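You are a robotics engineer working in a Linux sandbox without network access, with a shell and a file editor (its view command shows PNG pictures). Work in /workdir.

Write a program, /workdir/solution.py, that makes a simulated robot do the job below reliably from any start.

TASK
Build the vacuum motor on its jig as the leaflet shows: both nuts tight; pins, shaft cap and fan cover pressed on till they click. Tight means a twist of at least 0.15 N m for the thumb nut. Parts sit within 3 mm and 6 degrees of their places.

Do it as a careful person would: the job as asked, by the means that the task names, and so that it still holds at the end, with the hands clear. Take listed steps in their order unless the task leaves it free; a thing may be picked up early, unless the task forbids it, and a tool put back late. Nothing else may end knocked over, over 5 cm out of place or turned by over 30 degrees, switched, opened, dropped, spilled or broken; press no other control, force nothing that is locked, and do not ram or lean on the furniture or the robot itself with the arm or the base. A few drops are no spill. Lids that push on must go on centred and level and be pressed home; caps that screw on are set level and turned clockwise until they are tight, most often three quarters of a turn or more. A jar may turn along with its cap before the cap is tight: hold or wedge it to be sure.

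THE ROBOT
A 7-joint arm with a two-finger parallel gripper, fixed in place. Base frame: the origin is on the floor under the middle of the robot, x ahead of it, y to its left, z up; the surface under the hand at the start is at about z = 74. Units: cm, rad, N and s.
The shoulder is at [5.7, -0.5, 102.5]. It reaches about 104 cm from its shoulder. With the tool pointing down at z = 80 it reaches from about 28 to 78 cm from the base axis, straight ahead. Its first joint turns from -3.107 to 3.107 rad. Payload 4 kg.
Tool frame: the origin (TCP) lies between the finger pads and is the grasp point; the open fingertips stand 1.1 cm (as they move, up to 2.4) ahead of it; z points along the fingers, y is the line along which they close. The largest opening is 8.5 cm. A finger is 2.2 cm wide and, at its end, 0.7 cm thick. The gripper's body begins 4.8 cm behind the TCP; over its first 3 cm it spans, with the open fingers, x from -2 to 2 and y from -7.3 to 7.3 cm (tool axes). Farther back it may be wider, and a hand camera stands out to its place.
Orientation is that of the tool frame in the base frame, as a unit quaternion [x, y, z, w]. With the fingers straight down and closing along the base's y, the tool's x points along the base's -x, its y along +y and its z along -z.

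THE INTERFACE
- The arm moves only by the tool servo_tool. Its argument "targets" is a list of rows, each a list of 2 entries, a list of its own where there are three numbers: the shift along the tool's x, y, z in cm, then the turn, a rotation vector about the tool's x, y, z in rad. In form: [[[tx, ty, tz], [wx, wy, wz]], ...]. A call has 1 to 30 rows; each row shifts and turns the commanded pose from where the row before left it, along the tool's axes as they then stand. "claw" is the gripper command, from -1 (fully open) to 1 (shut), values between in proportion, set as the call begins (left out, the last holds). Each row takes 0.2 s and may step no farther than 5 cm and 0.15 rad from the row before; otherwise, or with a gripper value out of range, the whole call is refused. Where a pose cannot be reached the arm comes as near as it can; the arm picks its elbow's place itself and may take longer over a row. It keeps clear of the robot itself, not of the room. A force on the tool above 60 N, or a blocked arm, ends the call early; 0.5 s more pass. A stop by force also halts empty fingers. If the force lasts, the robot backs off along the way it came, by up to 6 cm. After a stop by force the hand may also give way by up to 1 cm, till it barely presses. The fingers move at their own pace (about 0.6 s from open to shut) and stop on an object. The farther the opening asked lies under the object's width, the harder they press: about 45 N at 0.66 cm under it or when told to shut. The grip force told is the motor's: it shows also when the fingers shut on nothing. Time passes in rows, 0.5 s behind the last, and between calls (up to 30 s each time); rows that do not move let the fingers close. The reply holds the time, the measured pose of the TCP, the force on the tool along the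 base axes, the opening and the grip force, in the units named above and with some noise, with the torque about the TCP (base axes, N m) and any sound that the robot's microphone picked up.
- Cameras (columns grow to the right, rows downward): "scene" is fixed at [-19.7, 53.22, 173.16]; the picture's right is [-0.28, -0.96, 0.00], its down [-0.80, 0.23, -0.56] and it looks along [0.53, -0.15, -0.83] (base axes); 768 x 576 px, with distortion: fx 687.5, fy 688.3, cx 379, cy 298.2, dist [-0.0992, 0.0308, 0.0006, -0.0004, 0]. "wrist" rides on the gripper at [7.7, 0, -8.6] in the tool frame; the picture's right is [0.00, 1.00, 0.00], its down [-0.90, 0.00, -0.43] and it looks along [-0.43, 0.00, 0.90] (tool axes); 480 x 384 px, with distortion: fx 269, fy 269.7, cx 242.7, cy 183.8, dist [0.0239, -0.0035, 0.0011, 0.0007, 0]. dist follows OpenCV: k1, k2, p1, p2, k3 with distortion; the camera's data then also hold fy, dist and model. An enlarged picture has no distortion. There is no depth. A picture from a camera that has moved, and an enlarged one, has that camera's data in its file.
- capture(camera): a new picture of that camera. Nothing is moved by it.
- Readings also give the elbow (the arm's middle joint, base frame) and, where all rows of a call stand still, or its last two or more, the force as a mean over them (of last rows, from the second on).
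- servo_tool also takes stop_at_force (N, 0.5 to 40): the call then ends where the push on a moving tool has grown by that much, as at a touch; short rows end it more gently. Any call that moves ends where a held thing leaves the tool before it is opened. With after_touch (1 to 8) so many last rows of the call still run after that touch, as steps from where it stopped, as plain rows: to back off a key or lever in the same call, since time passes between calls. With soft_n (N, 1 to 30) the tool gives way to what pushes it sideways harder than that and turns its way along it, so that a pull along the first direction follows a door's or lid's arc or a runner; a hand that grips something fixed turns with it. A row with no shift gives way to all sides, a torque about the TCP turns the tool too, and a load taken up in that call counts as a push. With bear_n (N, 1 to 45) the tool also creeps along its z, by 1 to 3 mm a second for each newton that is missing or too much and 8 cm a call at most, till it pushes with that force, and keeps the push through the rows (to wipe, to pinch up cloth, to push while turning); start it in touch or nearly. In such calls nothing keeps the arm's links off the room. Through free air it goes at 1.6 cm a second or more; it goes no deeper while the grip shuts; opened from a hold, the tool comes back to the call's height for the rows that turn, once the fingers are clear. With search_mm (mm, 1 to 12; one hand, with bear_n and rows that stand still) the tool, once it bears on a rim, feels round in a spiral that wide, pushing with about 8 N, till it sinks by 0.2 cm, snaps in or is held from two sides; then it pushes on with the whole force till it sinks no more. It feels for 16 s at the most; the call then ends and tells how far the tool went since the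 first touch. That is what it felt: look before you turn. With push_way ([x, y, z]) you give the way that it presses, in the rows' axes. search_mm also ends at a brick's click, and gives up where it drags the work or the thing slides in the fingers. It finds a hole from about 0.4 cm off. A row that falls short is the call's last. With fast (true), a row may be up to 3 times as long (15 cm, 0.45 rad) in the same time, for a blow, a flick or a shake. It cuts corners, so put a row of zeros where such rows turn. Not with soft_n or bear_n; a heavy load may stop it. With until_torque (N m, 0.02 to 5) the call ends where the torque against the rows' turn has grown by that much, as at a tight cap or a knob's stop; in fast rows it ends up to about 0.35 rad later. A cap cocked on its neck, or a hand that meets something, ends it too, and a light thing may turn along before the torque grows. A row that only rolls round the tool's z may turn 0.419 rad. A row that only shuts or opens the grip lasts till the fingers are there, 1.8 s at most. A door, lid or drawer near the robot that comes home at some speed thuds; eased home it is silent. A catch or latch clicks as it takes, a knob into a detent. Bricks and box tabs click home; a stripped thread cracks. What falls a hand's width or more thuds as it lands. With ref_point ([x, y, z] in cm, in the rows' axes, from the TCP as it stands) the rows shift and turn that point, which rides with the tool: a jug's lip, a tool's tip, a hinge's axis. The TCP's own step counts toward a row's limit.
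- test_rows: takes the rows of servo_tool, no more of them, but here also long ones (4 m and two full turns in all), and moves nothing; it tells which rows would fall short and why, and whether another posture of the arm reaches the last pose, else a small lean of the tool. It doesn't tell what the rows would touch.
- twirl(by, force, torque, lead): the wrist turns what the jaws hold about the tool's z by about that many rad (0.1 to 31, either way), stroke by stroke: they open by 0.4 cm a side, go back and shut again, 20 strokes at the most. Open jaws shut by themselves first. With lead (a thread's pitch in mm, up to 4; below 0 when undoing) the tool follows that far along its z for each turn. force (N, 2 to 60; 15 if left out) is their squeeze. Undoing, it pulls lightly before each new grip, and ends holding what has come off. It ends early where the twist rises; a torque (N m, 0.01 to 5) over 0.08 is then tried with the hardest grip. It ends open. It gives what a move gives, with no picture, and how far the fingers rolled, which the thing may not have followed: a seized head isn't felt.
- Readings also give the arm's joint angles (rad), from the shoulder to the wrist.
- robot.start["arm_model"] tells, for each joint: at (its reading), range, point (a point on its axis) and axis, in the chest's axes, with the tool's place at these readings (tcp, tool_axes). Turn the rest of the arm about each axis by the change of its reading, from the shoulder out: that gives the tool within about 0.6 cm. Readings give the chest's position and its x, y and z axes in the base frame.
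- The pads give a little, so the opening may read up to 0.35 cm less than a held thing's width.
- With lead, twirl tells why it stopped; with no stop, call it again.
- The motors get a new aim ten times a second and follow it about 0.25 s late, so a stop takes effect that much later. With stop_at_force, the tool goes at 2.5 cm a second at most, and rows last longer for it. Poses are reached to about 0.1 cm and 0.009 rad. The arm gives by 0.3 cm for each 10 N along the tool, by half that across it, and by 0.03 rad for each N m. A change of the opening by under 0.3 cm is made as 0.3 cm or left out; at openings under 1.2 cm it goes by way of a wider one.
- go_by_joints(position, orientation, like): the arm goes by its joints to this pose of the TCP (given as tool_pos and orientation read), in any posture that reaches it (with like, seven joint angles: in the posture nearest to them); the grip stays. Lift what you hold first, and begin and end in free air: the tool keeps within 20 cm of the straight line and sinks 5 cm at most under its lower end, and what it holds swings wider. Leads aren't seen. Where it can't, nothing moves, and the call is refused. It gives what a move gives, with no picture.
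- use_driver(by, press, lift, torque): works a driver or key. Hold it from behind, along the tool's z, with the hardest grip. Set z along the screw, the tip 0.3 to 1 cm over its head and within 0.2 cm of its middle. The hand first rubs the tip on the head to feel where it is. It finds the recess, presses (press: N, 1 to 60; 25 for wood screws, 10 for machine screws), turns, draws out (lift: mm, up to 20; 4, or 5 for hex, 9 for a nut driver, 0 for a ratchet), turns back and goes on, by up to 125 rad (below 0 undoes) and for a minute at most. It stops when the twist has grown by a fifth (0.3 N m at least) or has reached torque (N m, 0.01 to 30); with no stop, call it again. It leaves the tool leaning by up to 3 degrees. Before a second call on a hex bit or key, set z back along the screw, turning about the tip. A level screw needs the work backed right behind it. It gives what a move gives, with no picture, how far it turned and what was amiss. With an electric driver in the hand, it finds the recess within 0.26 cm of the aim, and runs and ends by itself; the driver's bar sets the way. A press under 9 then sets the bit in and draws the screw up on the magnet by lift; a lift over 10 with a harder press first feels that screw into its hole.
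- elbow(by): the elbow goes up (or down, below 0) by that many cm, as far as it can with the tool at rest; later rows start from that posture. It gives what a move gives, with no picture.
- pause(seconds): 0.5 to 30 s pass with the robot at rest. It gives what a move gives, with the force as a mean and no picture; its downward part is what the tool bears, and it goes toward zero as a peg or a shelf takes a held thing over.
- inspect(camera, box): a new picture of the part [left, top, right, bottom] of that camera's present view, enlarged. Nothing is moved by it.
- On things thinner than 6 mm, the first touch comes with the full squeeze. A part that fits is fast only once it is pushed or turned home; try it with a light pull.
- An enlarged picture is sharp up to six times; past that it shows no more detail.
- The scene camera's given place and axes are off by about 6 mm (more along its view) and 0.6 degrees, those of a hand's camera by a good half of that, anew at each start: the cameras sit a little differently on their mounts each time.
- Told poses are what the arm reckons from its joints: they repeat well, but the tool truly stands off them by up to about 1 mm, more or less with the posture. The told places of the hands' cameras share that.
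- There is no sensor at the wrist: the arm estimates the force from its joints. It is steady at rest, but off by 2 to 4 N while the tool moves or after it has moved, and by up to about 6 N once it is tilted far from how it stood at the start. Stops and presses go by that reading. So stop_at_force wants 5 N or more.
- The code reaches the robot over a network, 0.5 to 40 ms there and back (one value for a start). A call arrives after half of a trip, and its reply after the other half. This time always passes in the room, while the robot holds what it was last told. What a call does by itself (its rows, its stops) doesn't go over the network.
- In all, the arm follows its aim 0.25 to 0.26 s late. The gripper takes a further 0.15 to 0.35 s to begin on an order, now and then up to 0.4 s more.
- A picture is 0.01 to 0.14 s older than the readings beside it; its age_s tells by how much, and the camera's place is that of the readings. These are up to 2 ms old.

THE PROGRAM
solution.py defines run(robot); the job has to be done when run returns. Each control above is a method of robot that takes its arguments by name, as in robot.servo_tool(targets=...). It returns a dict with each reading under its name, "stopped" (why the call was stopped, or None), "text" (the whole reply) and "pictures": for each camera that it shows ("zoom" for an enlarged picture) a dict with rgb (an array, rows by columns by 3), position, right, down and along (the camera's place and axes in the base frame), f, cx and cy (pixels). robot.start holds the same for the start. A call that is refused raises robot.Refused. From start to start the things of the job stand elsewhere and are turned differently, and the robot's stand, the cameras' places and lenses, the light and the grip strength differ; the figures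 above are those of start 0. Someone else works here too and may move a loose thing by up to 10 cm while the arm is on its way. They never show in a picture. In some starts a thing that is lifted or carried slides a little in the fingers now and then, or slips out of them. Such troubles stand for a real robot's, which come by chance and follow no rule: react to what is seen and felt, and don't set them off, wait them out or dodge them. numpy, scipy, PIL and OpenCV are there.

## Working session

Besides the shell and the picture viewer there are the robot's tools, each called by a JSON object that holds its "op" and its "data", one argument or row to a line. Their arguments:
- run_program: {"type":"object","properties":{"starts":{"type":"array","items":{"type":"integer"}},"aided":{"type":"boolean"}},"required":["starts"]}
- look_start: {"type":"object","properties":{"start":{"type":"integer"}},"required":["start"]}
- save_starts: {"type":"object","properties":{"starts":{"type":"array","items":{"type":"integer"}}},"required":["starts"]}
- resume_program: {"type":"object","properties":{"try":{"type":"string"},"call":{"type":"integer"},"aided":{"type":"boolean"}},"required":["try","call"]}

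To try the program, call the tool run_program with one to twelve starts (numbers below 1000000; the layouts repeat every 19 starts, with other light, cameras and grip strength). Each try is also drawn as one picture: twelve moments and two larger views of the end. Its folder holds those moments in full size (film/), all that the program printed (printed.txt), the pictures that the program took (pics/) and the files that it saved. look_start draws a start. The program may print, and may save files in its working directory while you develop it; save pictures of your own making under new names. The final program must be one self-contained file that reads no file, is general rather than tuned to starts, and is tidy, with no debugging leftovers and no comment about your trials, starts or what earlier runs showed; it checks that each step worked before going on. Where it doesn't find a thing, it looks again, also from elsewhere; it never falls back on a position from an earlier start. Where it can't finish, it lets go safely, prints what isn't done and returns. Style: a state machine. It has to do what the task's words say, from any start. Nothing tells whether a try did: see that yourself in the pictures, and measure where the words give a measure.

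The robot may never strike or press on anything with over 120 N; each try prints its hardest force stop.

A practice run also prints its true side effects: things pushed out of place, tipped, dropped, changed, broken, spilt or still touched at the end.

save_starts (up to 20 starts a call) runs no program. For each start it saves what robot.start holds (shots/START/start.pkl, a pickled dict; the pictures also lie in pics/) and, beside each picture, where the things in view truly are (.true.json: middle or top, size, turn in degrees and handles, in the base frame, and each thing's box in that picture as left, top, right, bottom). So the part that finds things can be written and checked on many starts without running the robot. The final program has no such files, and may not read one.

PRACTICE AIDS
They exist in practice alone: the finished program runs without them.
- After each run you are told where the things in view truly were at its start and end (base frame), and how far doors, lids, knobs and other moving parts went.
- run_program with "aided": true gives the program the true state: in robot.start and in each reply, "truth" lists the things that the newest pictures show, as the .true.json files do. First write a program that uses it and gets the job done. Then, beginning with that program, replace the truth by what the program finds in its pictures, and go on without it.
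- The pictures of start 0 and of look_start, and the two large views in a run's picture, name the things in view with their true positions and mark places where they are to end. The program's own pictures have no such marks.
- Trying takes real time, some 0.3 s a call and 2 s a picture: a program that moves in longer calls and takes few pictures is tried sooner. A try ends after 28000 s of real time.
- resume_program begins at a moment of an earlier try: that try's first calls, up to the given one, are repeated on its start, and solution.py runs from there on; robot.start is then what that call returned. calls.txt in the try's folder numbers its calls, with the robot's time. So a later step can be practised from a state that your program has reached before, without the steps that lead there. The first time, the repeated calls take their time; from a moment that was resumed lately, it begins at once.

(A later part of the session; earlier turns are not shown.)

```bash
cd /workdir/dev; cat m4_vision.py; cat look.py dbg.py use.sh
```

```text
from m3_parts import *


# ---------------------------------------------------------------- pictures and how a shape is fitted to them

MAT_GREENS = (0.17, 0.32)


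def ramp(value, low, high):
    return np.clip((value - low) / (high - low), 0.0, 1.0)


def eye_of(data):
    axes = Rotation.from_matrix(np.column_stack([data["right"], data["down"], data["along"]])).as_matrix()
    return pose(data["position"], axes)


class Picture:
    """An undistorted picture with the pose of its camera (x right, y down, z along the view).

    hand is the gripper as it stood at that moment, for it may hide things.
    """

    def __init__(self, data, eye, hand=None):
        self.rgb, self.f = data["rgb"], data["f"]
        self.centre = np.array([data["cx"], data["cy"]])
        self.size = np.array(self.rgb.shape[1::-1])
        self.eye, self.hand = eye, hand
        self.tone = cv2.GaussianBlur(np.log(self.rgb.astype(np.float32) + 25), (0, 0), 0.8)
        self.grains = {}

    def project(self, points):
        seen = (points - self.eye[:3, 3]) @ self.eye[:3, :3]
        return self.centre + self.f * seen[..., :2] / np.maximum(seen[..., 2:], 0.5)

    def inside(self, pixels, margin=2):
        near = np.abs(pixels - (self.size - 1) / 2) <= (self.size - 1) / 2 - margin
        return near[..., 0] & near[..., 1]

    def scale(self, point):
        """Pixels to the cm at that point."""
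        return self.f / max((point - self.eye[:3, 3]) @ self.eye[:3, 2], 0.5)

    def read(self, layer, pixels, outside=0.0):
        """The layer's values at the pixels."""
        index = np.rint(pixels).astype(np.int32)
        values = layer[np.clip(index[..., 1], 0, self.size[1] - 1), np.clip(index[..., 0], 0, self.size[0] - 1)]
        return np.where(self.inside(pixels, 0), values, np.float32(outside))

    def normals(self, points, directions):
        along = self.project(points + 0.01 * directions) - self.project(points)
        along /= np.maximum(np.linalg.norm(along, axis=-1, keepdims=True), 1e-9)
        return along[..., ::-1] * [1, -1]

    def grain(self, blur):
        """Edges as complex numbers: the size tells how clear one is, the angle is twice that of its normal."""
        blur = 1.5 ** round(np.log(max(blur, 0.7)) / np.log(1.5))
        if blur not in self.grains:
            self.grains = dict(list(self.grains.items())[-2:])
            tone = cv2.GaussianBlur(self.tone, (0, 0), blur)
            slope = (cv2.Sobel(tone, -1, 1, 0) + 1j * cv2.Sobel(tone, -1, 0, 1)) * (np.hypot(blur, 1.0) / 8)
            field = (slope ** 2).sum(2)
            self.grains[blur] = (field / (np.abs(field) + 0.09 ** 2)).astype(np.complex64)
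        return self.grains[blur]

    def agreement(self, pixels, normals, blur):
        """How well edges with these normals lie at the pixels, from -1 to 1."""
        return (self.read(self.grain(blur), pixels) * (normals[..., 0] - 1j * normals[..., 1]) ** 2).real

    @cached_property
    def colours(self):
        """How much each pixel is of each named colour, from 0 to 1. The mat's green is paler in warm light and in a
        sheen, so it is taken from the picture."""
        red, green, blue = np.moveaxis(np.log(cv2.GaussianBlur(self.rgb.astype(np.float32), (0, 0), 0.8) + 10), 2, 0)
        warm, cold, light = red - green, blue - green, np.maximum(np.maximum(red, green), blue)
        greenish = (warm < -0.1) & (cold < -0.05)
        mat_green = np.clip(-np.median(warm[greenish]), *MAT_GREENS) if greenish.mean() > 0.15 else MAT_GREENS[1]
        shades = {"mat": ramp(-warm / mat_green, 0.44, 0.87) * ramp(-cold, 0.0, 0.1),
                  "red": ramp(warm, 0.25, 0.5) * ramp(warm + 2 * cold, -0.2, 0.2),
                  "blue": ramp(cold, 0.15, 0.35) * ramp(-warm, 0.15, 0.35),
                  "dark": ramp(np.percentile(light, 70) - light, 0.5, 1.1)}
        shades["warm"] = ramp(warm - cold, 0.25, 0.6) * (1 - shades["red"])
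        shades["dim"] = 1 - np.max([shades[name] for name in ("mat", "red", "blue", "warm")], axis=0)
        shades["pale"] = shades["dim"] * (1 - shades["dark"])
        shades["hole"] = np.maximum(shades["mat"], shades["dark"])
        return {name: shade.astype(np.float16) for name, shade in shades.items()}

    def edge_offsets(self, pixels, normals, reach):
        """How far along each normal the likeliest edge lies within reach (pixels), and how clear it is (0 to 1)."""
        count = int(np.ceil(reach)) + 2
        steps = np.arange(-count, count + 1.0)
        spots = pixels[:, None] + steps[:, None] * normals[:, None]
        side = normals[:, None, ::-1] * [1, -1]
        profile = sum(cv2.remap(self.tone, (spots + k * side).astype(np.float32), None, cv2.INTER_LINEAR,
                                borderMode=cv2.BORDER_REPLICATE) for k in (-1.5, 0.0, 1.5)) / 3
        slope = np.linalg.norm(profile[:, 2:] - profile[:, :-2], axis=2) / 2
        before, here, after = slope[:, :-2], slope[:, 1:-1], slope[:, 2:]
        clear = np.where((here >= before) & (here > after), here ** 2 / (here ** 2 + 0.045 ** 2), 0.0)
        best = np.argmax(clear * here ** 0.3 * np.exp(-(steps[2:-2] / reach) ** 2), axis=1)
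        pick = np.arange(len(pixels)), best
        fine = 0.5 * (before[pick] - after[pick]) / np.minimum(before[pick] - 2 * here[pick] + after[pick], -1e-9)
        return steps[2:-2][best] + np.clip(fine, -0.5, 0.5), clear[pick]


def in_sight(points, eye, things):
    """Which points none of the things hides from eye."""
    way = eye - points
    length = np.linalg.norm(way, axis=1)[:, None]
    steps = np.cumsum(np.clip(0.03 * 1.2 ** np.arange(64), 0.0, np.linspace(0.25, 0.5, 64))) + 0.09
    rays = points[:, None] + (np.minimum(steps, length - 4.0) / length)[..., None] * way[:, None]
    hidden = np.zeros(rays.shape[:2], bool)
    for thing in things:
        near = np.linalg.norm(rays - thing.middle, axis=2) < thing.kind.radius
        if near.any():
            hidden[near] |= thing.distance(rays[near]) < -0.035
    return ~hidden.any(1)


def shown_edges(thing, picture, others=()):
    """The edge samples of the thing, in its own frame, that the picture should show."""
    eye = picture.eye[:3, 3]
    edges = thing.kind.outline(carry(inverse(thing.pose), eye))
    rays = edges[:, :3] - carry(inverse(thing.pose), eye)
    edges = edges[np.abs((rays * edges[:, 3:]).sum(1)) < 0.97 * np.linalg.norm(rays, axis=1)]
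    edges = edges[picture.inside(picture.project(carry(thing.pose, edges[:, :3])), 3)]
    screens = [thing] + [other for other in list(others) + [picture.hand] if other not in (None, thing)]
    return edges[in_sight(carry(thing.pose, edges[:, :3]), eye, screens)]


def misfits(picture, place, edges, reach):
    """For edge samples at that place: the points, how far the picture's edges lie off them (cm), how that changes
    as a point moves, and how clear the edges are. reach is in cm."""
    points = carry(place, edges[:, :3])
    if not len(points):
        return points, np.zeros(0), points, np.zeros(0)
    pixels, normals = picture.project(points), picture.normals(points, edges[:, 3:] @ place[:3, :3].T)
    scale = picture.scale(points.mean(0))
    offsets, clear = picture.edge_offsets(pixels, normals, np.clip(reach * scale, 1.5, 30))
    depth = (points - picture.eye[:3, 3]) @ picture.eye[:3, 2]
    slopes = np.column_stack([picture.f * normals, -((pixels - picture.centre) * normals).sum(1)])
    slopes = slopes @ picture.eye[:3, :3].T / (depth[:, None] * scale)
    return points, offsets / scale, slopes, clear * picture.inside(pixels)


def trust(picture, point, offsets, clear, reach):
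    """Weights for misfits, which fall off as they grow beyond what reach allows."""
    return clear / (1 + (offsets / max(reach / 2.5, 0.7 / picture.scale(point))) ** 2) ** 2


def seek(thing, views, spread, about):
    """The step, drawn within the spread, that lays the thing's edges best on those of the pictures."""
    dice, best, width = np.random.default_rng(0), np.zeros(6), np.array(spread, float)
    size = max(np.max(width[:3]), np.max(width[3:]) * thing.kind.radius * 0.6)
    while size > 0.08:
        steps = np.vstack([best, best + dice.normal(size=(700, 6)) * width])
        scores = -0.006 * ((steps / spread) ** 2).sum(1)
        turns = Rotation.from_rotvec(steps[:, 3:]).as_matrix()
        for picture, edges in views:
            edges = edges[::1 + len(edges) // 120]
            points = carry(thing.pose, edges[:, :3])
            moved = np.einsum("kij,nj->kni", turns, carry(inverse(about), points)) + steps[:, None, :3]
            normals = picture.normals(points, edges[:, 3:] @ thing.pose[:3, :3].T)
            blur = min(0.2 * size, 0.15 * thing.kind.radius) * picture.scale(thing.middle)
            scores += picture.agreement(picture.project(carry(about, moved)), normals, blur).mean(1) / len(views)
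        best, width, size = steps[np.argmax(scores)], width * 0.45, size * 0.45
    return best


def fit(thing, pictures, spread, others=(), about=None):
    """Fits the thing to the pictures. Gives its pose and the share of its edges that the pictures bear out.

    spread tells how far it may be off: shifts along and turns round the axes of the pose about, which is the
    thing's middle with the base's axes unless it is given.
    """
    spread = np.maximum(spread, 1e-4)
    about = pose(thing.middle) if about is None else about

    def views_at(place):
        views = [(picture, shown_edges(Thing(thing.kind, place), picture, screens)) for picture in pictures]
        return [view for view in views if len(view[1]) >= 12]

    def place_of(step):
        return about @ nudge(step) @ inverse(about) @ thing.pose

    screens = [other for other in others if other is not thing]
    views = views_at(thing.pose)
    if not views:
        return thing.pose, 0.0
    step = seek(thing, views, spread, about)
    views = views_at(place_of(step))
    for reach in (0.2, 0.15, 0.12, 0.09, 0.07, 0.06):
        matrix, pull = np.diag(spread ** -2.0), -step / spread ** 2
        for picture, edges in views:
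            points, offsets, slopes, clear = misfits(picture, place_of(step), edges, reach)
            slopes = slopes @ about[:3, :3]
            rows = np.hstack([slopes, np.cross(carry(inverse(about), points) - step[:3], slopes)])
            noise = 0.05 + 1.0 / picture.scale(thing.middle)
            weighted = rows.T * trust(picture, thing.middle, offsets, clear, reach) / noise ** 2
            matrix, pull = matrix + weighted @ rows, pull + weighted @ offsets
        step = step + np.linalg.solve(matrix, pull)
    return place_of(step), support(place_of(step), views)


def support(place, views):
    """The share of the edges in the views that lie on clear edges of the pictures."""
    shares = []
    for picture, edges in views:
        points = carry(place, edges[:, :3])
        normals = picture.normals(points, edges[:, 3:] @ place[:3, :3].T)
        shares.append(picture.agreement(picture.project(points), normals, 0.025 * picture.scale(points.mean(0))))
    shares = np.concatenate(shares + [[0.0]])
    return float(shares.sum() / max(len(shares), 40))


def traced(thing, picture, others):
    """The thing's kind with its edges moved onto those that the picture shows."""
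    kind, edges = copy(thing.kind), shown_edges(thing, picture, others)
    points, offsets, slopes, clear = misfits(picture, thing.pose, edges, 0.06)
    edges[:, :3] = carry(inverse(thing.pose), points + slopes * (offsets / (slopes ** 2).sum(1))[:, None])
    kind.edges, kind.barrels, kind.underside = edges[clear > 0.4], [], []
    return kind


def fit_mount(thing, pictures, others, pivot):
    """Fits a level thing together with how the camera leans about the pivot, a point in the camera's axes.
    Gives the thing's pose and that lean."""
    eyes, step = [picture.eye for picture in pictures], np.zeros(8)
    spread = np.array([2.0, 2.0, 1.0, 0.002, 0.002, 0.1, 0.005, 0.005])
    about, place = pose(thing.middle), thing.pose
    for slack, reach in ((0.5, 0.1), (0.1, 0.1), (0.0, 0.1), (0.0, 0.08), (0.0, 0.06), (0.0, 0.06)):
        matrix, pull = np.diag(spread ** -2.0), -step / spread ** 2
        for picture in pictures:
            seen = Thing(thing.kind, place)
            if slack:
                seen.pose, _ = fit(seen, [picture], slack * np.array([1, 1, 0.5, 0.02, 0.02, 0.06]), others=())
            edges = shown_edges(seen, picture, [other for other in others if other is not thing])
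            points, offsets, slopes, clear = misfits(picture, seen.pose, edges, reach)
            weights = trust(picture, thing.middle, offsets, clear, reach) / 0.06 ** 2
            offsets = offsets + (slopes * (points - carry(place, edges[:, :3]))).sum(1)
            leaning = np.cross(slopes @ picture.eye[:3, :3], carry(inverse(picture.eye), points) - pivot)
            rows = np.hstack([slopes, np.cross(points - about[:3, 3], slopes), leaning[:, :2]])
            matrix, pull = matrix + rows.T * weights @ rows, pull + rows.T * weights @ offsets
        step = step + np.linalg.solve(matrix, pull)
        place = about @ nudge(step[:6]) @ inverse(about) @ thing.pose
        lean = pose(pivot, turn([*step[6:], 0.0])) @ pose(-pivot)
        for picture, eye in zip(pictures, eyes):
            picture.eye = eye @ lean
    return place, lean
from dbg import *
import glob
# look.py run start scale fitnumber... : overlays of fit results drawn after enlarging -> /tmp/v/f.png
def big(p,things,k=2,others=()):
    im=cv2.resize(np.ascontiguousarray((255*(p.rgb[...,::-1]/255.)**.75).astype(np.uint8)),None,fx=k,fy=k,interpolation=cv2.INTER_CUBIC)
    for t in things:
        E=shown_edges(t,p,others)
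        for u in (p.project(carry(t.pose,E[:,:3]))+.5)*k-.5: cv2.circle(im,(int(round(u[0]*8)),int(round(u[1]*8))),8,(255,0,255),-1,cv2.LINE_AA,3)
    return im
if __name__=='__main__':
    ims=[]
    for n in sys.argv[4:]:
        f=glob.glob('../runs/%s_start%s/fits/f%s*.pkl'%(sys.argv[1],sys.argv[2],n)); f.sort()
        th,ps,sp,ot,ab,r=pickle.load(open(f[0],'rb')); ims+=[big(p,[Thing(th.kind,r[0])],float(sys.argv[3]),[o for o in ot if o is not th]) for p in ps]
    w=max(1,int(1600/ims[0].shape[1])); w=min(w,len(ims)); ims=[cv2.resize(i,ims[0].shape[1::-1]) for i in ims]; ims+=[ims[0]*0]*(-len(ims)%w)
    cv2.imwrite('/tmp/v/f.png',np.vstack([np.hstack(ims[k:k+w]) for k in range(0,len(ims),w)]))
"""development hooks: logging, pickling, drawing"""
import sys,os,time,pickle,copyreg,json
sys.path.insert(0,'/workdir/dev')
import m3_parts as P3, m4_vision as V, m6_hand as H
from m8_bench import *
np.set_printoptions(suppress=True,precision=3,linewidth=200)
KINDS={k.name:k for k in vars(P3).values() if isinstance(k,Kind)}
def _kind(n,o=None): return KINDS[n] if o is None else hand_kind(o)
def _red(k):
    if k.name=='hand': return _kind,('hand',round(float(2*(k.solids[1].middle[1]-k.solids[1].half[1])),1))
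    if k is not KINDS[k.name]: return _trace,(k.name,k.edges)
    return _kind,(k.name,)
def _trace(n,e):
    k=Kind.__new__(Kind); k.__dict__.update(KINDS[n].__dict__); k.edges=e; k.barrels=[]; k.underside=[]; return k
Kind.__copy__=lambda k:_trace(k.name,k.edges)
copyreg.pickle(Kind,_red)
def _pic(d,eye,hand): return Picture(d,eye,hand)
copyreg.pickle(Picture,lambda p:(_pic,({'rgb':p.rgb,'f':p.f,'cx':p.centre[0],'cy':p.centre[1]},p.eye,p.hand)))
def log(*a):
    with open('log.txt','a') as f: print(*a,file=f)
def overlay(p,things,others=(),gamma=.8,col=(255,0,255)):
    im=np.ascontiguousarray((255*(p.rgb[...,::-1]/255.)**gamma).astype(np.uint8))
    for t in things:
        E=shown_edges(t,p,others)
        for u in p.project(carry(t.pose,E[:,:3])): cv2.circle(im,(int(round(u[0]*8)),int(round(u[1]*8))),8,col,-1,cv2.LINE_AA,3)
    return im
def pstr(T): return '%s yaw %.1f tilt %.1f'%(T[:3,3].round(3),np.degrees(heading(T[:3,0])),np.degrees(angle_between(T[:3,2],Z)))
NAMES={FRAME:'end frame',STATOR:'wound stator',ROTOR:'wound rotor',BRACKET:'fan bracket',SPACER:'shaft spacer',IMPELLER:'fan impeller',COLLAR:'flanged collar',SEAL:'inlet seal',BEARING:'motor bearing',HOLDER:'brush holder',CAP:'shaft cap',COVER:'fan cover',PIN:'lock pin',NUT:'thumb nut'}
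class Spy:
    """logs every call"""
    def __init__(s,robot,n=0): s.r=robot; s.n=n; s.start=robot.start; s.Refused=robot.Refused
    def __getattr__(s,name):
        f=getattr(s.r,name)
        def g(**k):
            try: r=f(**k)
            except Exception as e:
                log('#%d+'%s.n,name,'REFUSED',e,{a:np.round(b,2).tolist() for a,b in k.items() if a!='targets'}); raise
            s.n+=1
            if name not in('inspect','capture'):
                o={a:(np.round(b,2).tolist() if not isinstance(b,(bool,str)) else b) for a,b in k.items() if a not in('targets','orientation','position')}
                known=('stopped','text','time','tool_pos','orientation','wrist_force','wrist_torque','opening','grip_force','joint angles','elbow','pictures','truth','stops so far','mean force','chest position','chest axes',"joints allow a turn about the tool's z of")
                if 'tool_pos' in r:
                    log('#%d'%s.n,name[:5],len(k.get('targets',[])),o or '','t',r['time'],r['tool_pos'],'F',r['wrist_force'],'o',r['opening'],'q',np.round(r['joint angles'],1).tolist() if r['stopped'] or name[0]=='g' else '',r['stopped'] or '',{a:b for a,b in r.items() if a not in known} or '')
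                else: log('#%d'%s.n,name,r['text'])
                if name=='twirl' or 'bear_n' in k: log('   TEXT',' / '.join(l for l in r['text'].split('\n') if not l.startswith(('time','tool_pos','orientation','joint','elbow','chest','opening'))))
            return r
        return g
import ma_build as MA, m8_bench as MB, mb_job as MJ, gzip, traceback
from mb_job import *
Assembly.name='work'
def _step(n): return [s for s in STEPS if s.name==n][0]
copyreg.pickle(Step,lambda s:(_step,(s.name,)))
def _grip(n,k): return GRIPS[KINDS[n]][k]
copyreg.pickle(Grip,lambda g:(_grip,[(k.name,v.index(g)) for k,v in GRIPS.items() if g in v][0]))
def _jpic(j,f,c,eye,hand): return Picture({'rgb':cv2.imdecode(j,1),'f':f,'cx':c[0],'cy':c[1]},eye,hand)
copyreg.pickle(Picture,lambda p:(_jpic,(cv2.imencode('.jpg',p.rgb,[1,96,cv2.IMWRITE_JPEG_SAMPLING_FACTOR,cv2.IMWRITE_JPEG_SAMPLING_FACTOR_444])[1],p.f,p.centre,p.eye,p.hand)))
_fit=V.fit; SHOT=[0]; SPY=[None]; JOB=[None]
def spyfit(thing,pictures,spread,others=(),about=None,f=None):
    r=f(thing,pictures,spread,others) if f else _fit(thing,pictures,spread,others,about); SHOT[0]+=1; n='f%04d_%03d'%(SPY[0].n if SPY[0] else 0,SHOT[0]%1000)
    ab=pose(thing.middle) if about is None else about; who=sys._getframe(2 if f else 1).f_code.co_name
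    log('FIT',n,who,thing.kind.name,'step',step_of(inverse(ab)@r[0]@inverse(thing.pose)@ab),'borne %.2f'%r[1],pstr(r[0]))
    os.makedirs('fits',exist_ok=True)
    pickle.dump((thing,pictures,spread,others,about,r),open('fits/%s.pkl'%n,'wb'))
    return r
def save(job,name):
    arm=job.arm; r=arm.robot; arm.robot=job.robot=None; lens=arm.lens; arm.lens=dict(lens,rgb=np.zeros((384,480,0),np.uint8)); rep=arm.reply; arm.reply={k:v for k,v in rep.items() if k!='pictures'}
    os.makedirs('states',exist_ok=True)
    pickle.dump((job,r.n,name),gzip.open('states/%04d_%s.pkl'%(r.n,name),'wb',1)); arm.robot=job.robot=r; arm.lens=lens; arm.reply=rep
def load(f):
    r=pickle.load(gzip.open(f,'rb')); r[0].bench.__dict__.setdefault('tumbled',set());r[0].__dict__.setdefault("searches",0); return r
STATES='survey choose locate search plan grasp carry insert release check fasten tighten press accept recover retrace put_down give_up'.split()
def hook():
    MA.fit=spyfit; MA.coloured_fit=lambda *a:spyfit(*a,f=coloured_fit)
    def wrap_state(name):
        f=getattr(Job,name)
        def g(job):
            t=time.process_time()
            log('STATE',name,'#%d'%job.robot.n,'[%s]'%(job.todo[0].name if job.todo else ''),job.part and job.part.kind.name,str(job.trouble) if name=='recover' else '')
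            if name not in('survey','locate','accept','release'): save(job,name)
            try: r=f(job)
            except Trouble as e:
                if name=='check': log('CHECKFAIL',e,'h %.2f aside %.2f tilt %.3f'%offsets(job.part.pose,job.move.goal,job.move.target.way),'fast',job.fast,'felt %.2f'%job.felt,'tries',job.tries)
                raise
            m=job.move
            if name=='plan' and r==job.grasp:
                T=m.thing.pose@m.grasp.tool; G=m.goal@m.grasp.tool
                log('PLAN',m.thing.kind.name,'->',m.target.step.name if m.target.step else 'socket' if m.target.entry else 'mat','cost %.2f'%m.cost,'w %.2f'%m.grasp.grip.width,'tilts %.0f %.0f'%tuple(np.degrees(np.arccos(-A[2,2].clip(-1,1))) for A in (T,G)),m.thing.middle.round(1),m.goal[:3,3].round(1),'cpu %.1f'%(time.process_time()-t))
            if name=='survey':
                b=job.bench; log('SURVEY jig',pstr(b.jig.pose),'err',step_of(job.arm.mount_error),'missing',[k.name for k in b.missing],'way',[p.kind.name for p in job.in_the_way],'leaf',b.leaflet and pstr(b.leaflet.pose),'cpu %.1f'%(time.process_time()-t))
            if name=='check' and job.part in job.bench.loose: log('CHECK',m.target.step.name if m.target.step else 'stand','h %.2f aside %.2f tilt %.3f'%offsets(job.part.pose,m.goal,m.target.way),r.__name__,'fast',job.fast,'felt %.2f'%job.felt,'tries',job.tries)
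            if name=='insert': log('INSERTED h %.2f aside %.2f tilt %.3f'%offsets(job.part.pose,m.sighted@m.goal,m.target.way))
            return r
        g.__name__=name; setattr(Job,name,g)
    for n in STATES: wrap_state(n)
    fm=Bench.find_missing
    def find_missing(b,pictures,*a,**k):
        os.makedirs('fits',exist_ok=True); pickle.dump((pictures,b.things(),b.missing,b.floor),open('fits/find%04d.pkl'%SPY[0].n,'wb')); old=list(b.loose); t=time.process_time()
        fm(b,pictures,*a,**k); log('FOUND',[(t.kind.name,t.middle.round(1).tolist(),round(t.pose[2,2],1)) for t in b.loose if t not in old][:4],'missing',[k.name for k in b.missing],'cpu %.1f'%(time.process_time()-t))
    Bench.find_missing=find_missing
    def spyhunt(kind,pictures,point,reach,others,floor):
        t=time.process_time(); r=hunt(kind,pictures,point,reach,others,floor); SHOT[0]+=1; n='f%04d_%03d'%(SPY[0].n,SHOT[0]%1000)
        log('HUNT',n,kind.name,reach,'borne %.2f'%r[1],pstr(r[0]),'cpu %.0f'%(time.process_time()-t))
        pickle.dump((Thing(kind,pose(point-kind.middle)),pictures,reach,others,None,r),open('fits/%s.pkl'%n,'wb')); return r
    MA.hunt=MB.hunt=spyhunt
    MJ.print=lambda *a:log('SAY',*a)
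def inject(steps):
    """lets the part of each of these steps fall once, at the lift or on the way"""
    import random; dice=random.Random(os.getcwd()); steps=set(steps); run=Arm.run
    def faulty(arm,path,rest=1,**o):
        job=JOB[0]; k=18-len(job.todo); who=[f.name for f in traceback.extract_stack()]
        if arm.held and k in steps and arm.held.kind is job.todo[0].kind and ('lift' in who and dice.random()<.3 or 'travel' in who and len(path)>6):
            steps.remove(k); n=1 if 'lift' in who else dice.randrange(1,len(path)-2); w=arm.held_width; held=arm.held
            run(arm,path[:n],0)
            nxt=(path+path[-1:]*3)[n:n+3]; S=[step_of(inverse(a)@b) for a,b in zip([arm.aim]+nxt,nxt)]
            arm.robot.servo_tool(targets=[[s[:3].tolist(),s[3:].tolist()] for s in S],claw=float(np.clip(1-2*(w+1.2)/WIDEST,-1,1)))
            r=arm.robot.servo_tool(targets=[STILL],claw=1.0); log('SAY INJECTED drop of',held.kind.name,'at',r['tool_pos'])
            arm.note(r); return 'dropped'
        return run(arm,path,rest,**o)
    Arm.run=faulty
def mislead(plan):
    """plan: {step index: fault}. high: pictures put the fastened part 0.4 too high; askew: 0.7 aside, once fast, twice;
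    short: the first screwing ends after one twirl"""
    ex,sc,count=Worker.examine,Worker.screw,{}
    def examine(w,thing,goal,target,base):
        motion,place=ex(w,thing,goal,target,base); job=JOB[0]; k=18-len(job.todo); fault=plan.get(k)
        if place is not None and target.step and job.tries:
            if fault=='high': place=shift(z=.4)@place; log('SAY INJECTED high')
            if fault=='askew' and count.get(k,0)<1: count[k]=1; place=shift(x=.65)@place; log('SAY INJECTED askew')
        return motion,place
    def screw(w,goal,again):
        k=18-len(JOB[0].todo)
        if plan.get(k)=='short' and k not in count:
            count[k]=1; note=w.arm.note; spy=w.arm.robot; tw=spy.twirl
            def twirl(**a): return dict(tw(**a),opening=0.0)
            spy.twirl=twirl; log('SAY INJECTED short')
            try: return sc(w,goal,again)
            finally: del spy.twirl
        return sc(w,goal,again)
    Worker.examine,Worker.screw=examine,screw
def start(robot,resume=None,until=None,drops={},faults={}):
    hook()
    import re; m=re.search(r'start(\d+)',os.getcwd()); here=int(m.group(1)) if m else -1; log('CWD',os.getcwd())
    for k in {**drops,**faults} if not m else ():
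        try: os.close(os.open('/tmp/claim_%d'%k,os.O_CREAT|os.O_EXCL)); here=k; break
        except OSError: pass
    if here in drops: inject(drops[here])
    if here in faults: mislead(faults[here])
    if resume:
        job,n,name=load(resume); job.robot=job.arm.robot=SPY[0]=Spy(robot,n)
    else:
        SPY[0]=Spy(robot); job=Job(SPY[0]); name='survey'
    JOB[0]=job
    if until:
        acc=Job.accept
        def accept(j):
            r=acc(j); return None if len(j.bench.built)>=until else r
        Job.accept=accept
    try: job.run(getattr(job,name))
    except Exception: log('CRASH',traceback.format_exc()); raise
#!/bin/bash
# use.sh "args to dbg.start"
cat > /workdir/solution.py <<EOT
import sys; sys.path.insert(0,'/workdir/dev')
import dbg
def run(robot): dbg.start(robot${1:+,$1})
EOT
```

```bash
cd /workdir; mkdir -p /tmp/v; grep -n -E "CHECK|SAY|STATE" runs/057_start127/log.txt | sed -n '/second thumb nut/,$p' | head -60; grep -n "f0686" runs/057_start127/log.txt | cut -c1-200
```

```text
976:STATE choose #650 [second thumb nut] thumb nut 
977:STATE locate #650 [second thumb nut] thumb nut 
981:STATE plan #653 [second thumb nut] thumb nut 
983:STATE grasp #653 [second thumb nut] thumb nut 
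994:STATE carry #661 [second thumb nut] thumb nut 
999:STATE insert #664 [second thumb nut] thumb nut 
1004:STATE release #667 [second thumb nut] thumb nut 
1005:STATE tighten #667 [second thumb nut] thumb nut 
1021:STATE check #678 [second thumb nut] thumb nut 
1038:CHECKFAIL the thumb nut sits askew h 0.28 aside 0.80 tilt 0.012 fast True felt inf tries 1
1039:SAY second thumb nut: the thumb nut sits askew
1040:STATE recover #686 [second thumb nut] thumb nut the thumb nut sits askew
1042:STATE choose #687 [second thumb nut] thumb nut 
1043:STATE locate #687 [second thumb nut] thumb nut 
1049:STATE plan #692 [second thumb nut] thumb nut 
1051:STATE grasp #692 [second thumb nut] thumb nut 
1059:SAY second thumb nut: the fingers did not get the thumb nut
1060:STATE recover #699 [second thumb nut] thumb nut the fingers did not get the thumb nut
1062:STATE choose #700 [second thumb nut] thumb nut 
1063:STATE locate #700 [second thumb nut] thumb nut 
1066:STATE plan #702 [second thumb nut] thumb nut 
1068:STATE grasp #702 [second thumb nut] thumb nut 
1076:SAY second thumb nut: the fingers did not get the thumb nut
1077:STATE recover #709 [second thumb nut] thumb nut the fingers did not get the thumb nut
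1079:STATE choose #710 [second thumb nut] thumb nut 
1080:STATE locate #710 [second thumb nut] thumb nut 
1083:STATE plan #712 [second thumb nut] thumb nut 
1085:STATE grasp #712 [second thumb nut] thumb nut 
1093:SAY second thumb nut: the fingers did not get the thumb nut
1094:STATE recover #719 [second thumb nut] thumb nut the fingers did not get the thumb nut
1096:STATE choose #720 [second thumb nut] thumb nut 
1097:STATE locate #720 [second thumb nut] thumb nut 
1100:STATE plan #722 [second thumb nut] thumb nut 
1102:STATE grasp #722 [second thumb nut] thumb nut 
1115:STATE fasten #732 [second thumb nut] thumb nut 
1118:STATE tighten #734 [second thumb nut] thumb nut 
1125:STATE check #739 [second thumb nut] thumb nut 
1141:CHECK second thumb nut h -0.13 aside 0.13 tilt 0.040 accept fast True felt inf tries 2
1142:STATE accept #746 [second thumb nut] thumb nut 
1143:SAY second thumb nut: done
1144:STATE choose #746 [spacer] thumb nut 
1145:STATE locate #746 [spacer] spacer 
1148:STATE plan #748 [spacer] spacer 
1150:STATE grasp #748 [spacer] spacer 
1161:STATE carry #756 [spacer] spacer 
1163:SAY spacer: the spacer left the fingers
1164:STATE recover #757 [spacer] spacer the spacer left the fingers
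1167:STATE retrace #759 [spacer] spacer 
1168:STATE search #759 [spacer] spacer 
1171:STATE choose #762 [spacer] spacer 
1172:STATE locate #762 [spacer] spacer 
1178:STATE plan #766 [spacer] spacer 
1180:STATE grasp #766 [spacer] spacer 
1195:STATE carry #778 [spacer] spacer 
1207:STATE insert #787 [spacer] spacer 
1212:STATE release #790 [spacer] spacer 
1215:STATE choose #792 [spacer] spacer 
1216:STATE locate #792 [spacer] spacer 
1222:STATE plan #797 [spacer] spacer 
1224:STATE grasp #797 [spacer] spacer 
1028:FIT f0686_271 sight work step [ 0.024 -0.001 -0.022  0.    -0.     0.003] borne 0.29 [ 0.099 -0.175 -0.022] yaw 0.2 tilt 0.0
1029:FIT f0686_272 examine thumb nut step [ 0.046  0.115 -0.103  0.018 -0.023 -0.   ] borne 0.39 [54.506 22.153 85.692] yaw 28.9 tilt 1.7
1030:FIT f0686_273 examine thumb nut step [-0.103 -0.081 -0.898 -0.009 -0.01  -0.001] borne 0.40 [54.346 21.934 85.597] yaw 28.9 tilt 0.6
1031:FIT f0686_274 examine thumb nut step [-0.107 -0.056 -0.322  0.003 -0.005 -0.   ] borne 0.00 [54.339 21.967 86.873] yaw 28.9 tilt 0.3
1032:FIT f0686_275 examine thumb nut step [ 0.049  0.137 -0.109  0.032 -0.033  0.006] borne 0.39 [54.518 22.187 85.687] yaw 29.3 tilt 2.7
1033:FIT f0686_276 examine thumb nut step [-0.002 -0.006  0.004 -0.    -0.001 -0.   ] borne 0.40 [54.516 22.181 85.691] yaw 29.3 tilt 2.7
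1034:FIT f0686_277 examine thumb nut step [-0.078 -0.125 -0.93  -0.012 -0.017  0.021] borne 0.42 [54.377 21.887 85.566] yaw 30.2 tilt 1.1
1035:FIT f0686_278 examine thumb nut step [ 0.106 -0.134 -0.105 -0.004 -0.001  0.   ] borne 0.38 [54.484 21.75  85.46 ] yaw 30.2 tilt 1.3
1036:FIT f0686_279 examine thumb nut step [-0.554  0.567 -1.119  0.008  0.008  0.117] borne 0.45 [53.881 22.594 86.076] yaw 35.7 tilt 0.7
1037:FIT f0686_280 examine thumb nut step [-0.01  -0.011  0.    -0.004  0.003 -0.   ] borne 0.44 [53.868 22.58  86.077] yaw 35.6 tilt 0.8
```

```bash
cd /workdir; cat dev/m5_finder.py | sed -n 1,238p | grep -n -A28 "def coloured_fit"; ls runs | tail -30; for d in runs/057_*; do echo $d; grep -E "^CHECK" $d/log.txt | cut -c1-130 | head -70; done | head -150
```

```text
178:def coloured_fit(thing, pictures, spread, others):
179-    """As fit; but where a vivid thing's colour doesn't show beside its edges, they are those of something else."""
180-    place, borne = fit(thing, pictures, spread, others)
181-    shares = [[0.0]]
182-    for picture in pictures if thing.kind in VIVID else ():
183-        layer = cv2.dilate(tint_of(thing.kind, picture), np.ones((1 + int(0.5 * picture.scale(thing.middle)),) * 2))
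184-        points = carry(place, shown_edges(Thing(thing.kind, place), picture, others)[:, :3])
185-        shares.append(picture.read(layer, picture.project(points)) > 0.4)
186-    return place, borne if thing.kind not in VIVID or np.concatenate(shares).mean() > 0.55 else 0.0
187-
188-
189-def spots_for(kind, pictures, point, reach, pace, others, floor):
190-    """The places round the point where the middle of a thing might be: its colour shows, and something bears it."""
191-    span = np.arange(-reach, reach + pace, pace)
192-    spots = point + np.stack(np.meshgrid(span, span, span[point[2] + span > floor + 0.3]), -1).reshape(-1, 3)
193-    shown = 0
194-    for picture in pictures:
195-        layer = cv2.dilate(tint_of(kind, picture), np.ones((1 + int(1.8 * kind.radius * picture.scale(point)),) * 2))
196-        shown = shown + (picture.read(layer, picture.project(spots)) > 0.4)
197-    spots = spots[shown >= min(len(pictures), 2)]
198-    room = np.min([spots[:, 2] - floor] + [other.distance(spots) for other in others
199-                                           if other.distance(point) < 1.8 * reach + kind.radius], axis=0)
200-    return spots[(room < 0.8 * kind.radius + pace) & (room > (0.25 if kind.radius < 3 else -1.0))]
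201-
202-
203-def hunt(kind, pictures, point, reach, others, floor):
204-    """Looks round the point for a thing that may lie anyhow and on anything, in pictures from several sides.
205-    Gives its likeliest pose and the share of its edges that the pictures bear out."""
206-    pace, guesses = np.clip(kind.radius / 8, 0.2, 0.7), []
049_start113
049_start123
050_start114
050_start115
050_start116
050_start117
050_start118
050_start119
051_start120
051_start121
051_start122
051_start124
051_start125
051_start126
052_start127
052_start128
052_start129
052_start130
052_start131
052_start132
053_start127
054_start127
055_start127
056_start127
057_start127
057_start131
057_start133
057_start134
057_start135
057_start136
runs/057_start127
CHECK end frame h -0.14 aside 0.05 tilt 0.008 accept fast False felt inf tries 0
CHECK lower bearing h 0.34 aside 0.16 tilt 0.015 fasten fast False felt inf tries 0
CHECK lower bearing h -0.02 aside 0.03 tilt 0.013 accept fast True felt -0.13 tries 1
CHECK stator h -0.12 aside 0.02 tilt 0.016 accept fast False felt -0.13 tries 0
CHECK stand h 0.11 aside 0.22 tilt 0.009 plan fast False felt -0.13 tries 0
CHECK rotor h -0.01 aside 0.14 tilt 0.007 accept fast False felt -0.13 tries 0
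CHECK first brush holder h -0.06 aside 0.07 tilt 0.004 accept fast False felt -0.13 tries 0
CHECK second brush holder h -0.00 aside 0.14 tilt 0.009 accept fast False felt -0.13 tries 0
CHECK stand h 0.09 aside 0.22 tilt 0.014 plan fast False felt -0.13 tries 0
CHECK first lock pin h 0.71 aside 0.04 tilt 0.013 fasten fast False felt -0.13 tries 0
CHECK first lock pin h 0.09 aside 0.08 tilt 0.007 accept fast True felt -0.16 tries 1
CHECK stand h 0.15 aside 0.20 tilt 0.021 plan fast False felt -0.16 tries 0
CHECK second lock pin h 0.40 aside 0.23 tilt 0.012 fasten fast False felt -0.16 tries 0
CHECK second lock pin h -0.12 aside 0.08 tilt 0.021 accept fast True felt -0.21 tries 1
CHECK fan bracket h 0.03 aside 0.13 tilt 0.014 accept fast False felt -0.21 tries 0
CHECK upper bearing h 3.36 aside 0.06 tilt 0.007 fasten fast False felt -0.21 tries 0
CHECK upper bearing h -0.20 aside 0.19 tilt 0.003 accept fast True felt -0.20 tries 1
CHECK first thumb nut h -0.34 aside 0.29 tilt 0.026 accept fast True felt inf tries 1
CHECKFAIL the thumb nut sits askew h 0.28 aside 0.80 tilt 0.012 fast True felt inf tries 1
CHECK second thumb nut h -0.13 aside 0.13 tilt 0.040 accept fast True felt inf tries 2
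CHECK spacer h -0.13 aside 0.13 tilt 0.011 accept fast False felt inf tries 0
CHECK impeller h -0.14 aside 0.09 tilt 0.002 accept fast False felt inf tries 0
CHECK collar h -0.23 aside 0.15 tilt 0.009 accept fast False felt inf tries 0
CHECK shaft cap h -0.02 aside 0.18 tilt 0.017 fasten fast False felt inf tries 0
CHECK shaft cap h -0.16 aside 0.15 tilt 0.012 accept fast True felt -0.16 tries 1
CHECK fan cover h 0.08 aside 0.16 tilt 0.007 fasten fast False felt -0.16 tries 0
CHECK fan cover h -0.06 aside 0.08 tilt 0.008 accept fast True felt 0.01 tries 1
CHECK inlet seal h 0.87 aside 0.07 tilt 0.015 fasten fast False felt 0.01 tries 0
CHECK inlet seal h 0.01 aside 0.04 tilt 0.011 accept fast True felt -0.11 tries 1
runs/057_start131
CHECK end frame h -0.09 aside 0.03 tilt 0.006 accept fast False felt inf tries 0
CHECK lower bearing h 0.41 aside 0.10 tilt 0.009 fasten fast False felt inf tries 0
CHECK lower bearing h -0.05 aside 0.09 tilt 0.006 accept fast True felt 0.03 tries 1
CHECK stator h -0.14 aside 0.14 tilt 0.068 accept fast False felt 0.03 tries 0
CHECK stand h -0.00 aside 0.15 tilt 0.005 plan fast False felt 0.03 tries 0
CHECK rotor h 0.00 aside 0.07 tilt 0.007 accept fast False felt 0.03 tries 0
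CHECK first brush holder h -0.09 aside 0.07 tilt 0.005 accept fast False felt 0.03 tries 0
CHECK second brush holder h -0.01 aside 0.04 tilt 0.012 accept fast False felt 0.03 tries 0
CHECK stand h 0.07 aside 0.07 tilt 0.004 plan fast False felt 0.03 tries 0
CHECK first lock pin h 0.63 aside 0.04 tilt 0.012 fasten fast False felt 0.03 tries 0
CHECK first lock pin h 0.02 aside 0.03 tilt 0.011 accept fast True felt -0.06 tries 1
CHECK stand h 0.07 aside 0.08 tilt 0.010 plan fast False felt -0.06 tries 0
CHECK second lock pin h 0.74 aside 0.05 tilt 0.009 fasten fast False felt -0.06 tries 0
CHECK second lock pin h -0.08 aside 0.02 tilt 0.017 accept fast True felt -0.01 tries 1
CHECK fan bracket h -0.12 aside 0.06 tilt 0.007 accept fast False felt -0.01 tries 0
CHECK upper bearing h -0.04 aside 0.05 tilt 0.005 fasten fast False felt -0.01 tries 0
CHECK upper bearing h -0.01 aside 0.05 tilt 0.010 accept fast True felt -0.09 tries 1
CHECK first thumb nut h 0.01 aside 0.01 tilt 0.012 accept fast True felt inf tries 1
CHECK second thumb nut h -0.03 aside 0.09 tilt 0.005 accept fast True felt inf tries 1
CHECK spacer h -0.03 aside 0.06 tilt 0.030 accept fast False felt inf tries 0
CHECK impeller h -0.10 aside 0.13 tilt 0.007 accept fast False felt inf tries 0
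CHECK collar h -0.11 aside 0.03 tilt 0.005 accept fast False felt inf tries 0
CHECK shaft cap h 0.47 aside 0.12 tilt 0.016 fasten fast False felt inf tries 0
CHECK shaft cap h 0.33 aside 0.08 tilt 0.009 accept fast True felt -0.08 tries 1
CHECK fan cover h 0.09 aside 0.02 tilt 0.006 fasten fast False felt -0.08 tries 0
CHECK fan cover h -0.02 aside 0.04 tilt 0.008 accept fast True felt 0.13 tries 1
CHECK inlet seal h 0.78 aside 0.07 tilt 0.002 fasten fast False felt 0.13 tries 0
CHECK inlet seal h -0.15 aside 0.06 tilt 0.013 accept fast True felt 0.03 tries 1
runs/057_start133
CHECK end frame h -0.04 aside 0.04 tilt 0.002 accept fast False felt inf tries 0
CHECK lower bearing h 0.51 aside 0.14 tilt 0.017 fasten fast False felt inf tries 0
CHECK lower bearing h -0.02 aside 0.07 tilt 0.002 accept fast True felt -0.04 tries 1
CHECK stator h 0.08 aside 0.04 tilt 0.012 accept fast False felt -0.04 tries 0
CHECK stand h 0.12 aside 0.07 tilt 0.004 plan fast False felt -0.04 tries 0
CHECK rotor h -0.09 aside 0.18 tilt 0.011 accept fast False felt -0.04 tries 0
CHECK first brush holder h -0.05 aside 0.16 tilt 0.010 accept fast False felt -0.04 tries 0
CHECK second brush holder h 0.00 aside 0.08 tilt 0.004 accept fast False felt -0.04 tries 0
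CHECK stand h 0.00 aside 0.08 tilt 0.006 plan fast False felt -0.04 tries 0
CHECK first lock pin h 0.49 aside 0.03 tilt 0.006 fasten fast False felt -0.04 tries 0
CHECK first lock pin h 0.34 aside 0.04 tilt 0.006 accept fast True felt -0.10 tries 1
CHECK stand h 0.02 aside 0.03 tilt 0.005 plan fast False felt -0.10 tries 0
CHECK second lock pin h 0.50 aside 0.06 tilt 0.013 fasten fast False felt -0.10 tries 0
CHECK second lock pin h -0.04 aside 0.04 tilt 0.012 accept fast True felt -0.10 tries 1
CHECK fan bracket h 0.00 aside 0.03 tilt 0.002 accept fast False felt -0.10 tries 0
CHECK upper bearing h 3.60 aside 0.02 tilt 0.018 fasten fast False felt -0.10 tries 0
CHECKFAIL the bearing sits askew h 0.04 aside 0.63 tilt 0.007 fast True felt -0.11 tries 1
runs/057_start134
CHECK end frame h -0.10 aside 0.03 tilt 0.006 accept fast False felt inf tries 0
CHECK lower bearing h 0.48 aside 0.04 tilt 0.006 fasten fast False felt inf tries 0
CHECK lower bearing h 0.06 aside 0.04 tilt 0.002 accept fast True felt -0.01 tries 1
CHECK stator h 0.09 aside 0.02 tilt 0.003 accept fast False felt -0.01 tries 0
CHECK stand h -0.00 aside 0.05 tilt 0.005 plan fast False felt -0.01 tries 0
CHECK rotor h -0.05 aside 0.06 tilt 0.010 accept fast False felt -0.01 tries 0
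CHECK first brush holder h -0.06 aside 0.09 tilt 0.006 accept fast False felt -0.01 tries 0
CHECK second brush holder h -0.09 aside 0.08 tilt 0.009 accept fast False felt -0.01 tries 0
CHECK stand h 0.06 aside 0.04 tilt 0.007 plan fast False felt -0.01 tries 0
CHECK first lock pin h 0.66 aside 0.06 tilt 0.004 fasten fast False felt -0.01 tries 0
CHECK first lock pin h 0.08 aside 0.03 tilt 0.010 accept fast True felt -0.03 tries 1
CHECK stand h 0.07 aside 0.04 tilt 0.008 plan fast False felt -0.03 tries 0
CHECK second lock pin h 0.72 aside 0.08 tilt 0.010 fasten fast False felt -0.03 tries 0
CHECKFAIL the lock pin sits askew h 0.05 aside 0.63 tilt 0.007 fast True felt -0.02 tries 1
runs/057_start135
CHECK end frame h -0.11 aside 0.03 tilt 0.003 accept fast False felt inf tries 0
CHECK lower bearing h 0.27 aside 0.01 tilt 0.048 fasten fast False felt inf tries 0
CHECK lower bearing h 0.35 aside 0.02 tilt 0.010 fasten fast True felt -0.05 tries 1
CHECK lower bearing h 0.39 aside 0.05 tilt 0.010 fasten fast True felt -0.07 tries 2
CHECK lower bearing h 0.38 aside 0.04 tilt 0.009 accept fast True felt -0.03 tries 3
CHECK stator h -0.08 aside 0.03 tilt 0.005 accept fast False felt -0.03 tries 0
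CHECK stand h -0.00 aside 0.06 tilt 0.001 plan fast False felt -0.03 tries 0
CHECK rotor h -0.03 aside 0.02 tilt 0.004 accept fast False felt -0.03 tries 0
CHECK first brush holder h -0.04 aside 0.17 tilt 0.005 accept fast False felt -0.03 tries 0
CHECK second brush holder h -0.09 aside 0.03 tilt 0.039 accept fast False felt -0.03 tries 0
CHECK stand h 0.02 aside 0.11 tilt 0.005 plan fast False felt -0.03 tries 0
CHECK first lock pin h 0.59 aside 0.05 tilt 0.003 fasten fast False felt -0.03 tries 0
CHECK first lock pin h -0.11 aside 0.02 tilt 0.007 accept fast True felt -0.14 tries 1
CHECK stand h -0.00 aside 0.07 tilt 0.007 plan fast False felt -0.14 tries 0
CHECK second lock pin h 0.53 aside 0.02 tilt 0.010 fasten fast False felt -0.14 tries 0
CHECK second lock pin h 0.02 aside 0.04 tilt 0.012 accept fast True felt -0.09 tries 1
CHECK fan bracket h -0.11 aside 0.07 tilt 0.008 accept fast False felt -0.09 tries 0
CHECK upper bearing h 3.39 aside 0.11 tilt 0.002 fasten fast False felt -0.09 tries 0
CHECK upper bearing h -0.15 aside 0.06 tilt 0.012 accept fast True felt -0.17 tries 1
CHECK first thumb nut h -0.05 aside 0.13 tilt 0.025 accept fast True felt inf tries 1
CHECK second thumb nut h 0.20 aside 0.03 tilt 0.009 fasten fast False felt inf tries 1
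CHECK second thumb nut h -0.07 aside 0.07 tilt 0.008 accept fast True felt inf tries 2
CHECK spacer h -0.04 aside 0.06 tilt 0.012 accept fast False felt inf tries 0
CHECK impeller h -0.09 aside 0.12 tilt 0.012 accept fast False felt inf tries 0
CHECK collar h -0.22 aside 0.05 tilt 0.007 accept fast False felt inf tries 0
CHECK shaft cap h 0.03 aside 0.02 tilt 0.013 fasten fast False felt inf tries 0
CHECKFAIL the shaft cap sits askew h -0.07 aside 0.63 tilt 0.015 fast True felt -0.14 tries 1
CHECK shaft cap h -0.09 aside 0.01 tilt 0.012 accept fast True felt -0.13 tries 2
CHECK fan cover h 0.12 aside 0.03 tilt 0.012 fasten fast False felt -0.13 tries 0
CHECKFAIL the fan cover sits askew h -0.02 aside 0.64 tilt 0.009 fast True felt 0.07 tries 1
CHECK fan cover h 0.03 aside 0.04 tilt 0.010 accept fast True felt 0.12 tries 2
CHECK inlet seal h 0.88 aside 0.05 tilt 0.022 fasten fast False felt 0.12 tries 0
CHECKFAIL the inlet seal sits askew h -0.09 aside 0.63 tilt 0.013 fast True felt -0.11 tries 1
runs/057_start136
CHECK end frame h -0.09 aside 0.03 tilt 0.002 accept fast False felt inf tries 0
CHECK lower bearing h 0.37 aside 0.10 tilt 0.055 fasten fast False felt inf tries 0
CHECK lower bearing h 0.05 aside 0.04 tilt 0.009 accept fast True felt 0.00 tries 1
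CHECK stator h 0.04 aside 0.09 tilt 0.005 accept fast False felt 0.00 tries 0
CHECK stand h -0.00 aside 0.09 tilt 0.006 plan fast False felt 0.00 tries 0
CHECK rotor h 0.04 aside 0.08 tilt 0.007 accept fast False felt 0.00 tries 0
CHECK first brush holder h 0.00 aside 0.15 tilt 0.003 accept fast False felt 0.00 tries 0
CHECK second brush holder h -0.01 aside 0.12 tilt 0.003 accept fast False felt 0.00 tries 0
CHECK stand h 0.04 aside 0.15 tilt 0.003 plan fast False felt 0.00 tries 0
CHECK first lock pin h 0.56 aside 0.09 tilt 0.005 fasten fast False felt 0.00 tries 0
CHECK first lock pin h -0.04 aside 0.60 tilt 0.009 accept fast True felt 0.29 tries 1
CHECK stand h 0.16 aside 0.12 tilt 0.006 plan fast False felt 0.29 tries 0
CHECK second lock pin h 0.63 aside 0.06 tilt 0.008 fasten fast False felt 0.29 tries 0
CHECK second lock pin h -0.04 aside 0.06 tilt 0.006 accept fast True felt -0.09 tries 1
CHECK fan bracket h -0.05 aside 0.08 tilt 0.006 accept fast False felt -0.09 tries 0
CHECK upper bearing h -0.13 aside 0.06 tilt 0.015 fasten fast False felt -0.09 tries 0
CHECK upper bearing h 0.33 aside 0.05 tilt 0.009 fasten fast True felt -0.12 tries 1
CHECK upper bearing h 0.29 aside 0.05 tilt 0.006 fasten fast True felt -0.09 tries 2
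CHECK upper bearing h 0.34 aside 0.05 tilt 0.008 accept fast True felt -0.12 tries 3
CHECK first thumb nut h -0.02 aside 0.04 tilt 0.026 accept fast True felt inf tries 1
CHECK second thumb nut h 0.35 aside 0.02 tilt 0.018 fasten fast True felt inf tries 1
CHECK second thumb nut h 0.34 aside 0.02 tilt 0.012 fasten fast True felt inf tries 2
CHECK second thumb nut h 0.33 aside 0.03 tilt 0.015 fasten fast True felt inf tries 3
```

```bash
cd /workdir/dev; ./py look.py 057 127 1 0686_272 0686_280 2>&1 | tail -3; grep -h -E "FIT .* examine" ../runs/057_*/log.txt | awk '{split($2,a,"_"); key=a[1]" "$4" "$5; for(i=1;i<=NF;i++) if($i=="borne") b=$(i+1); if(b>m[key]) m[key]=b} END{for(k in m) print k, m[k]}' | awk '{n=$2; if($3!="step") n=n" "$3; v[n]=v[n]" "$NF} END{for(k in v) print k":"v[k]}'
```

```text
rotor: 0.74 0.53 0.65 0.49 0.57 0.66 0.52 0.72 0.69 0.59 0.71 0.53
spacer: 0.69 0.74 0.54
fan cover: 0.74 0.67 0.80 0.73 0.78 0.77
shaft cap: 0.70 0.70 0.76 0.56 0.74 0.58 0.72
fan bracket: 0.63 0.63 0.56 0.68 0.51
lock pin: 0.61 0.76 0.75 0.76 0.75 0.77 0.73 0.74 0.77 0.71 0.71 0.79 0.76 0.77 0.76 0.66 0.78 0.77 0.79 0.79 0.71 0.75 0.64 0.74 0.08 0.77 0.78 0.77 0.74 0.78 0.82 0.69 0.71 0.78 0.75 0.76
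inlet seal: 0.79 0.74 0.78 0.84 0.81 0.74
end frame: 0.59 0.65 0.67 0.64 0.55 0.70
brush holder: 0.83 0.80 0.74 0.84 0.78 0.82 0.86 0.75 0.88 0.88 0.79 0.68
stator: 0.59 0.57 0.65 0.48 0.65 0.54
thumb nut: 0.71 0.71 0.45 0.74 0.72 0.51 0.77 0.71 0.76 0.73 0.72 0.77 0.74 0.72 0.61 0.42 0.74 0.75 0.72
bearing: 0.78 0.91 0.93 0.69 0.94 0.84 0.70 0.84 0.77 0.92 0.85 0.90 0.69 0.74 0.75 0.92 0.68 0.78 0.75 0.73 0.76 0.72 0.91 0.94 0.74 0.80
impeller: 0.65 0.59 0.59
collar: 0.59 0.51 0.56
```

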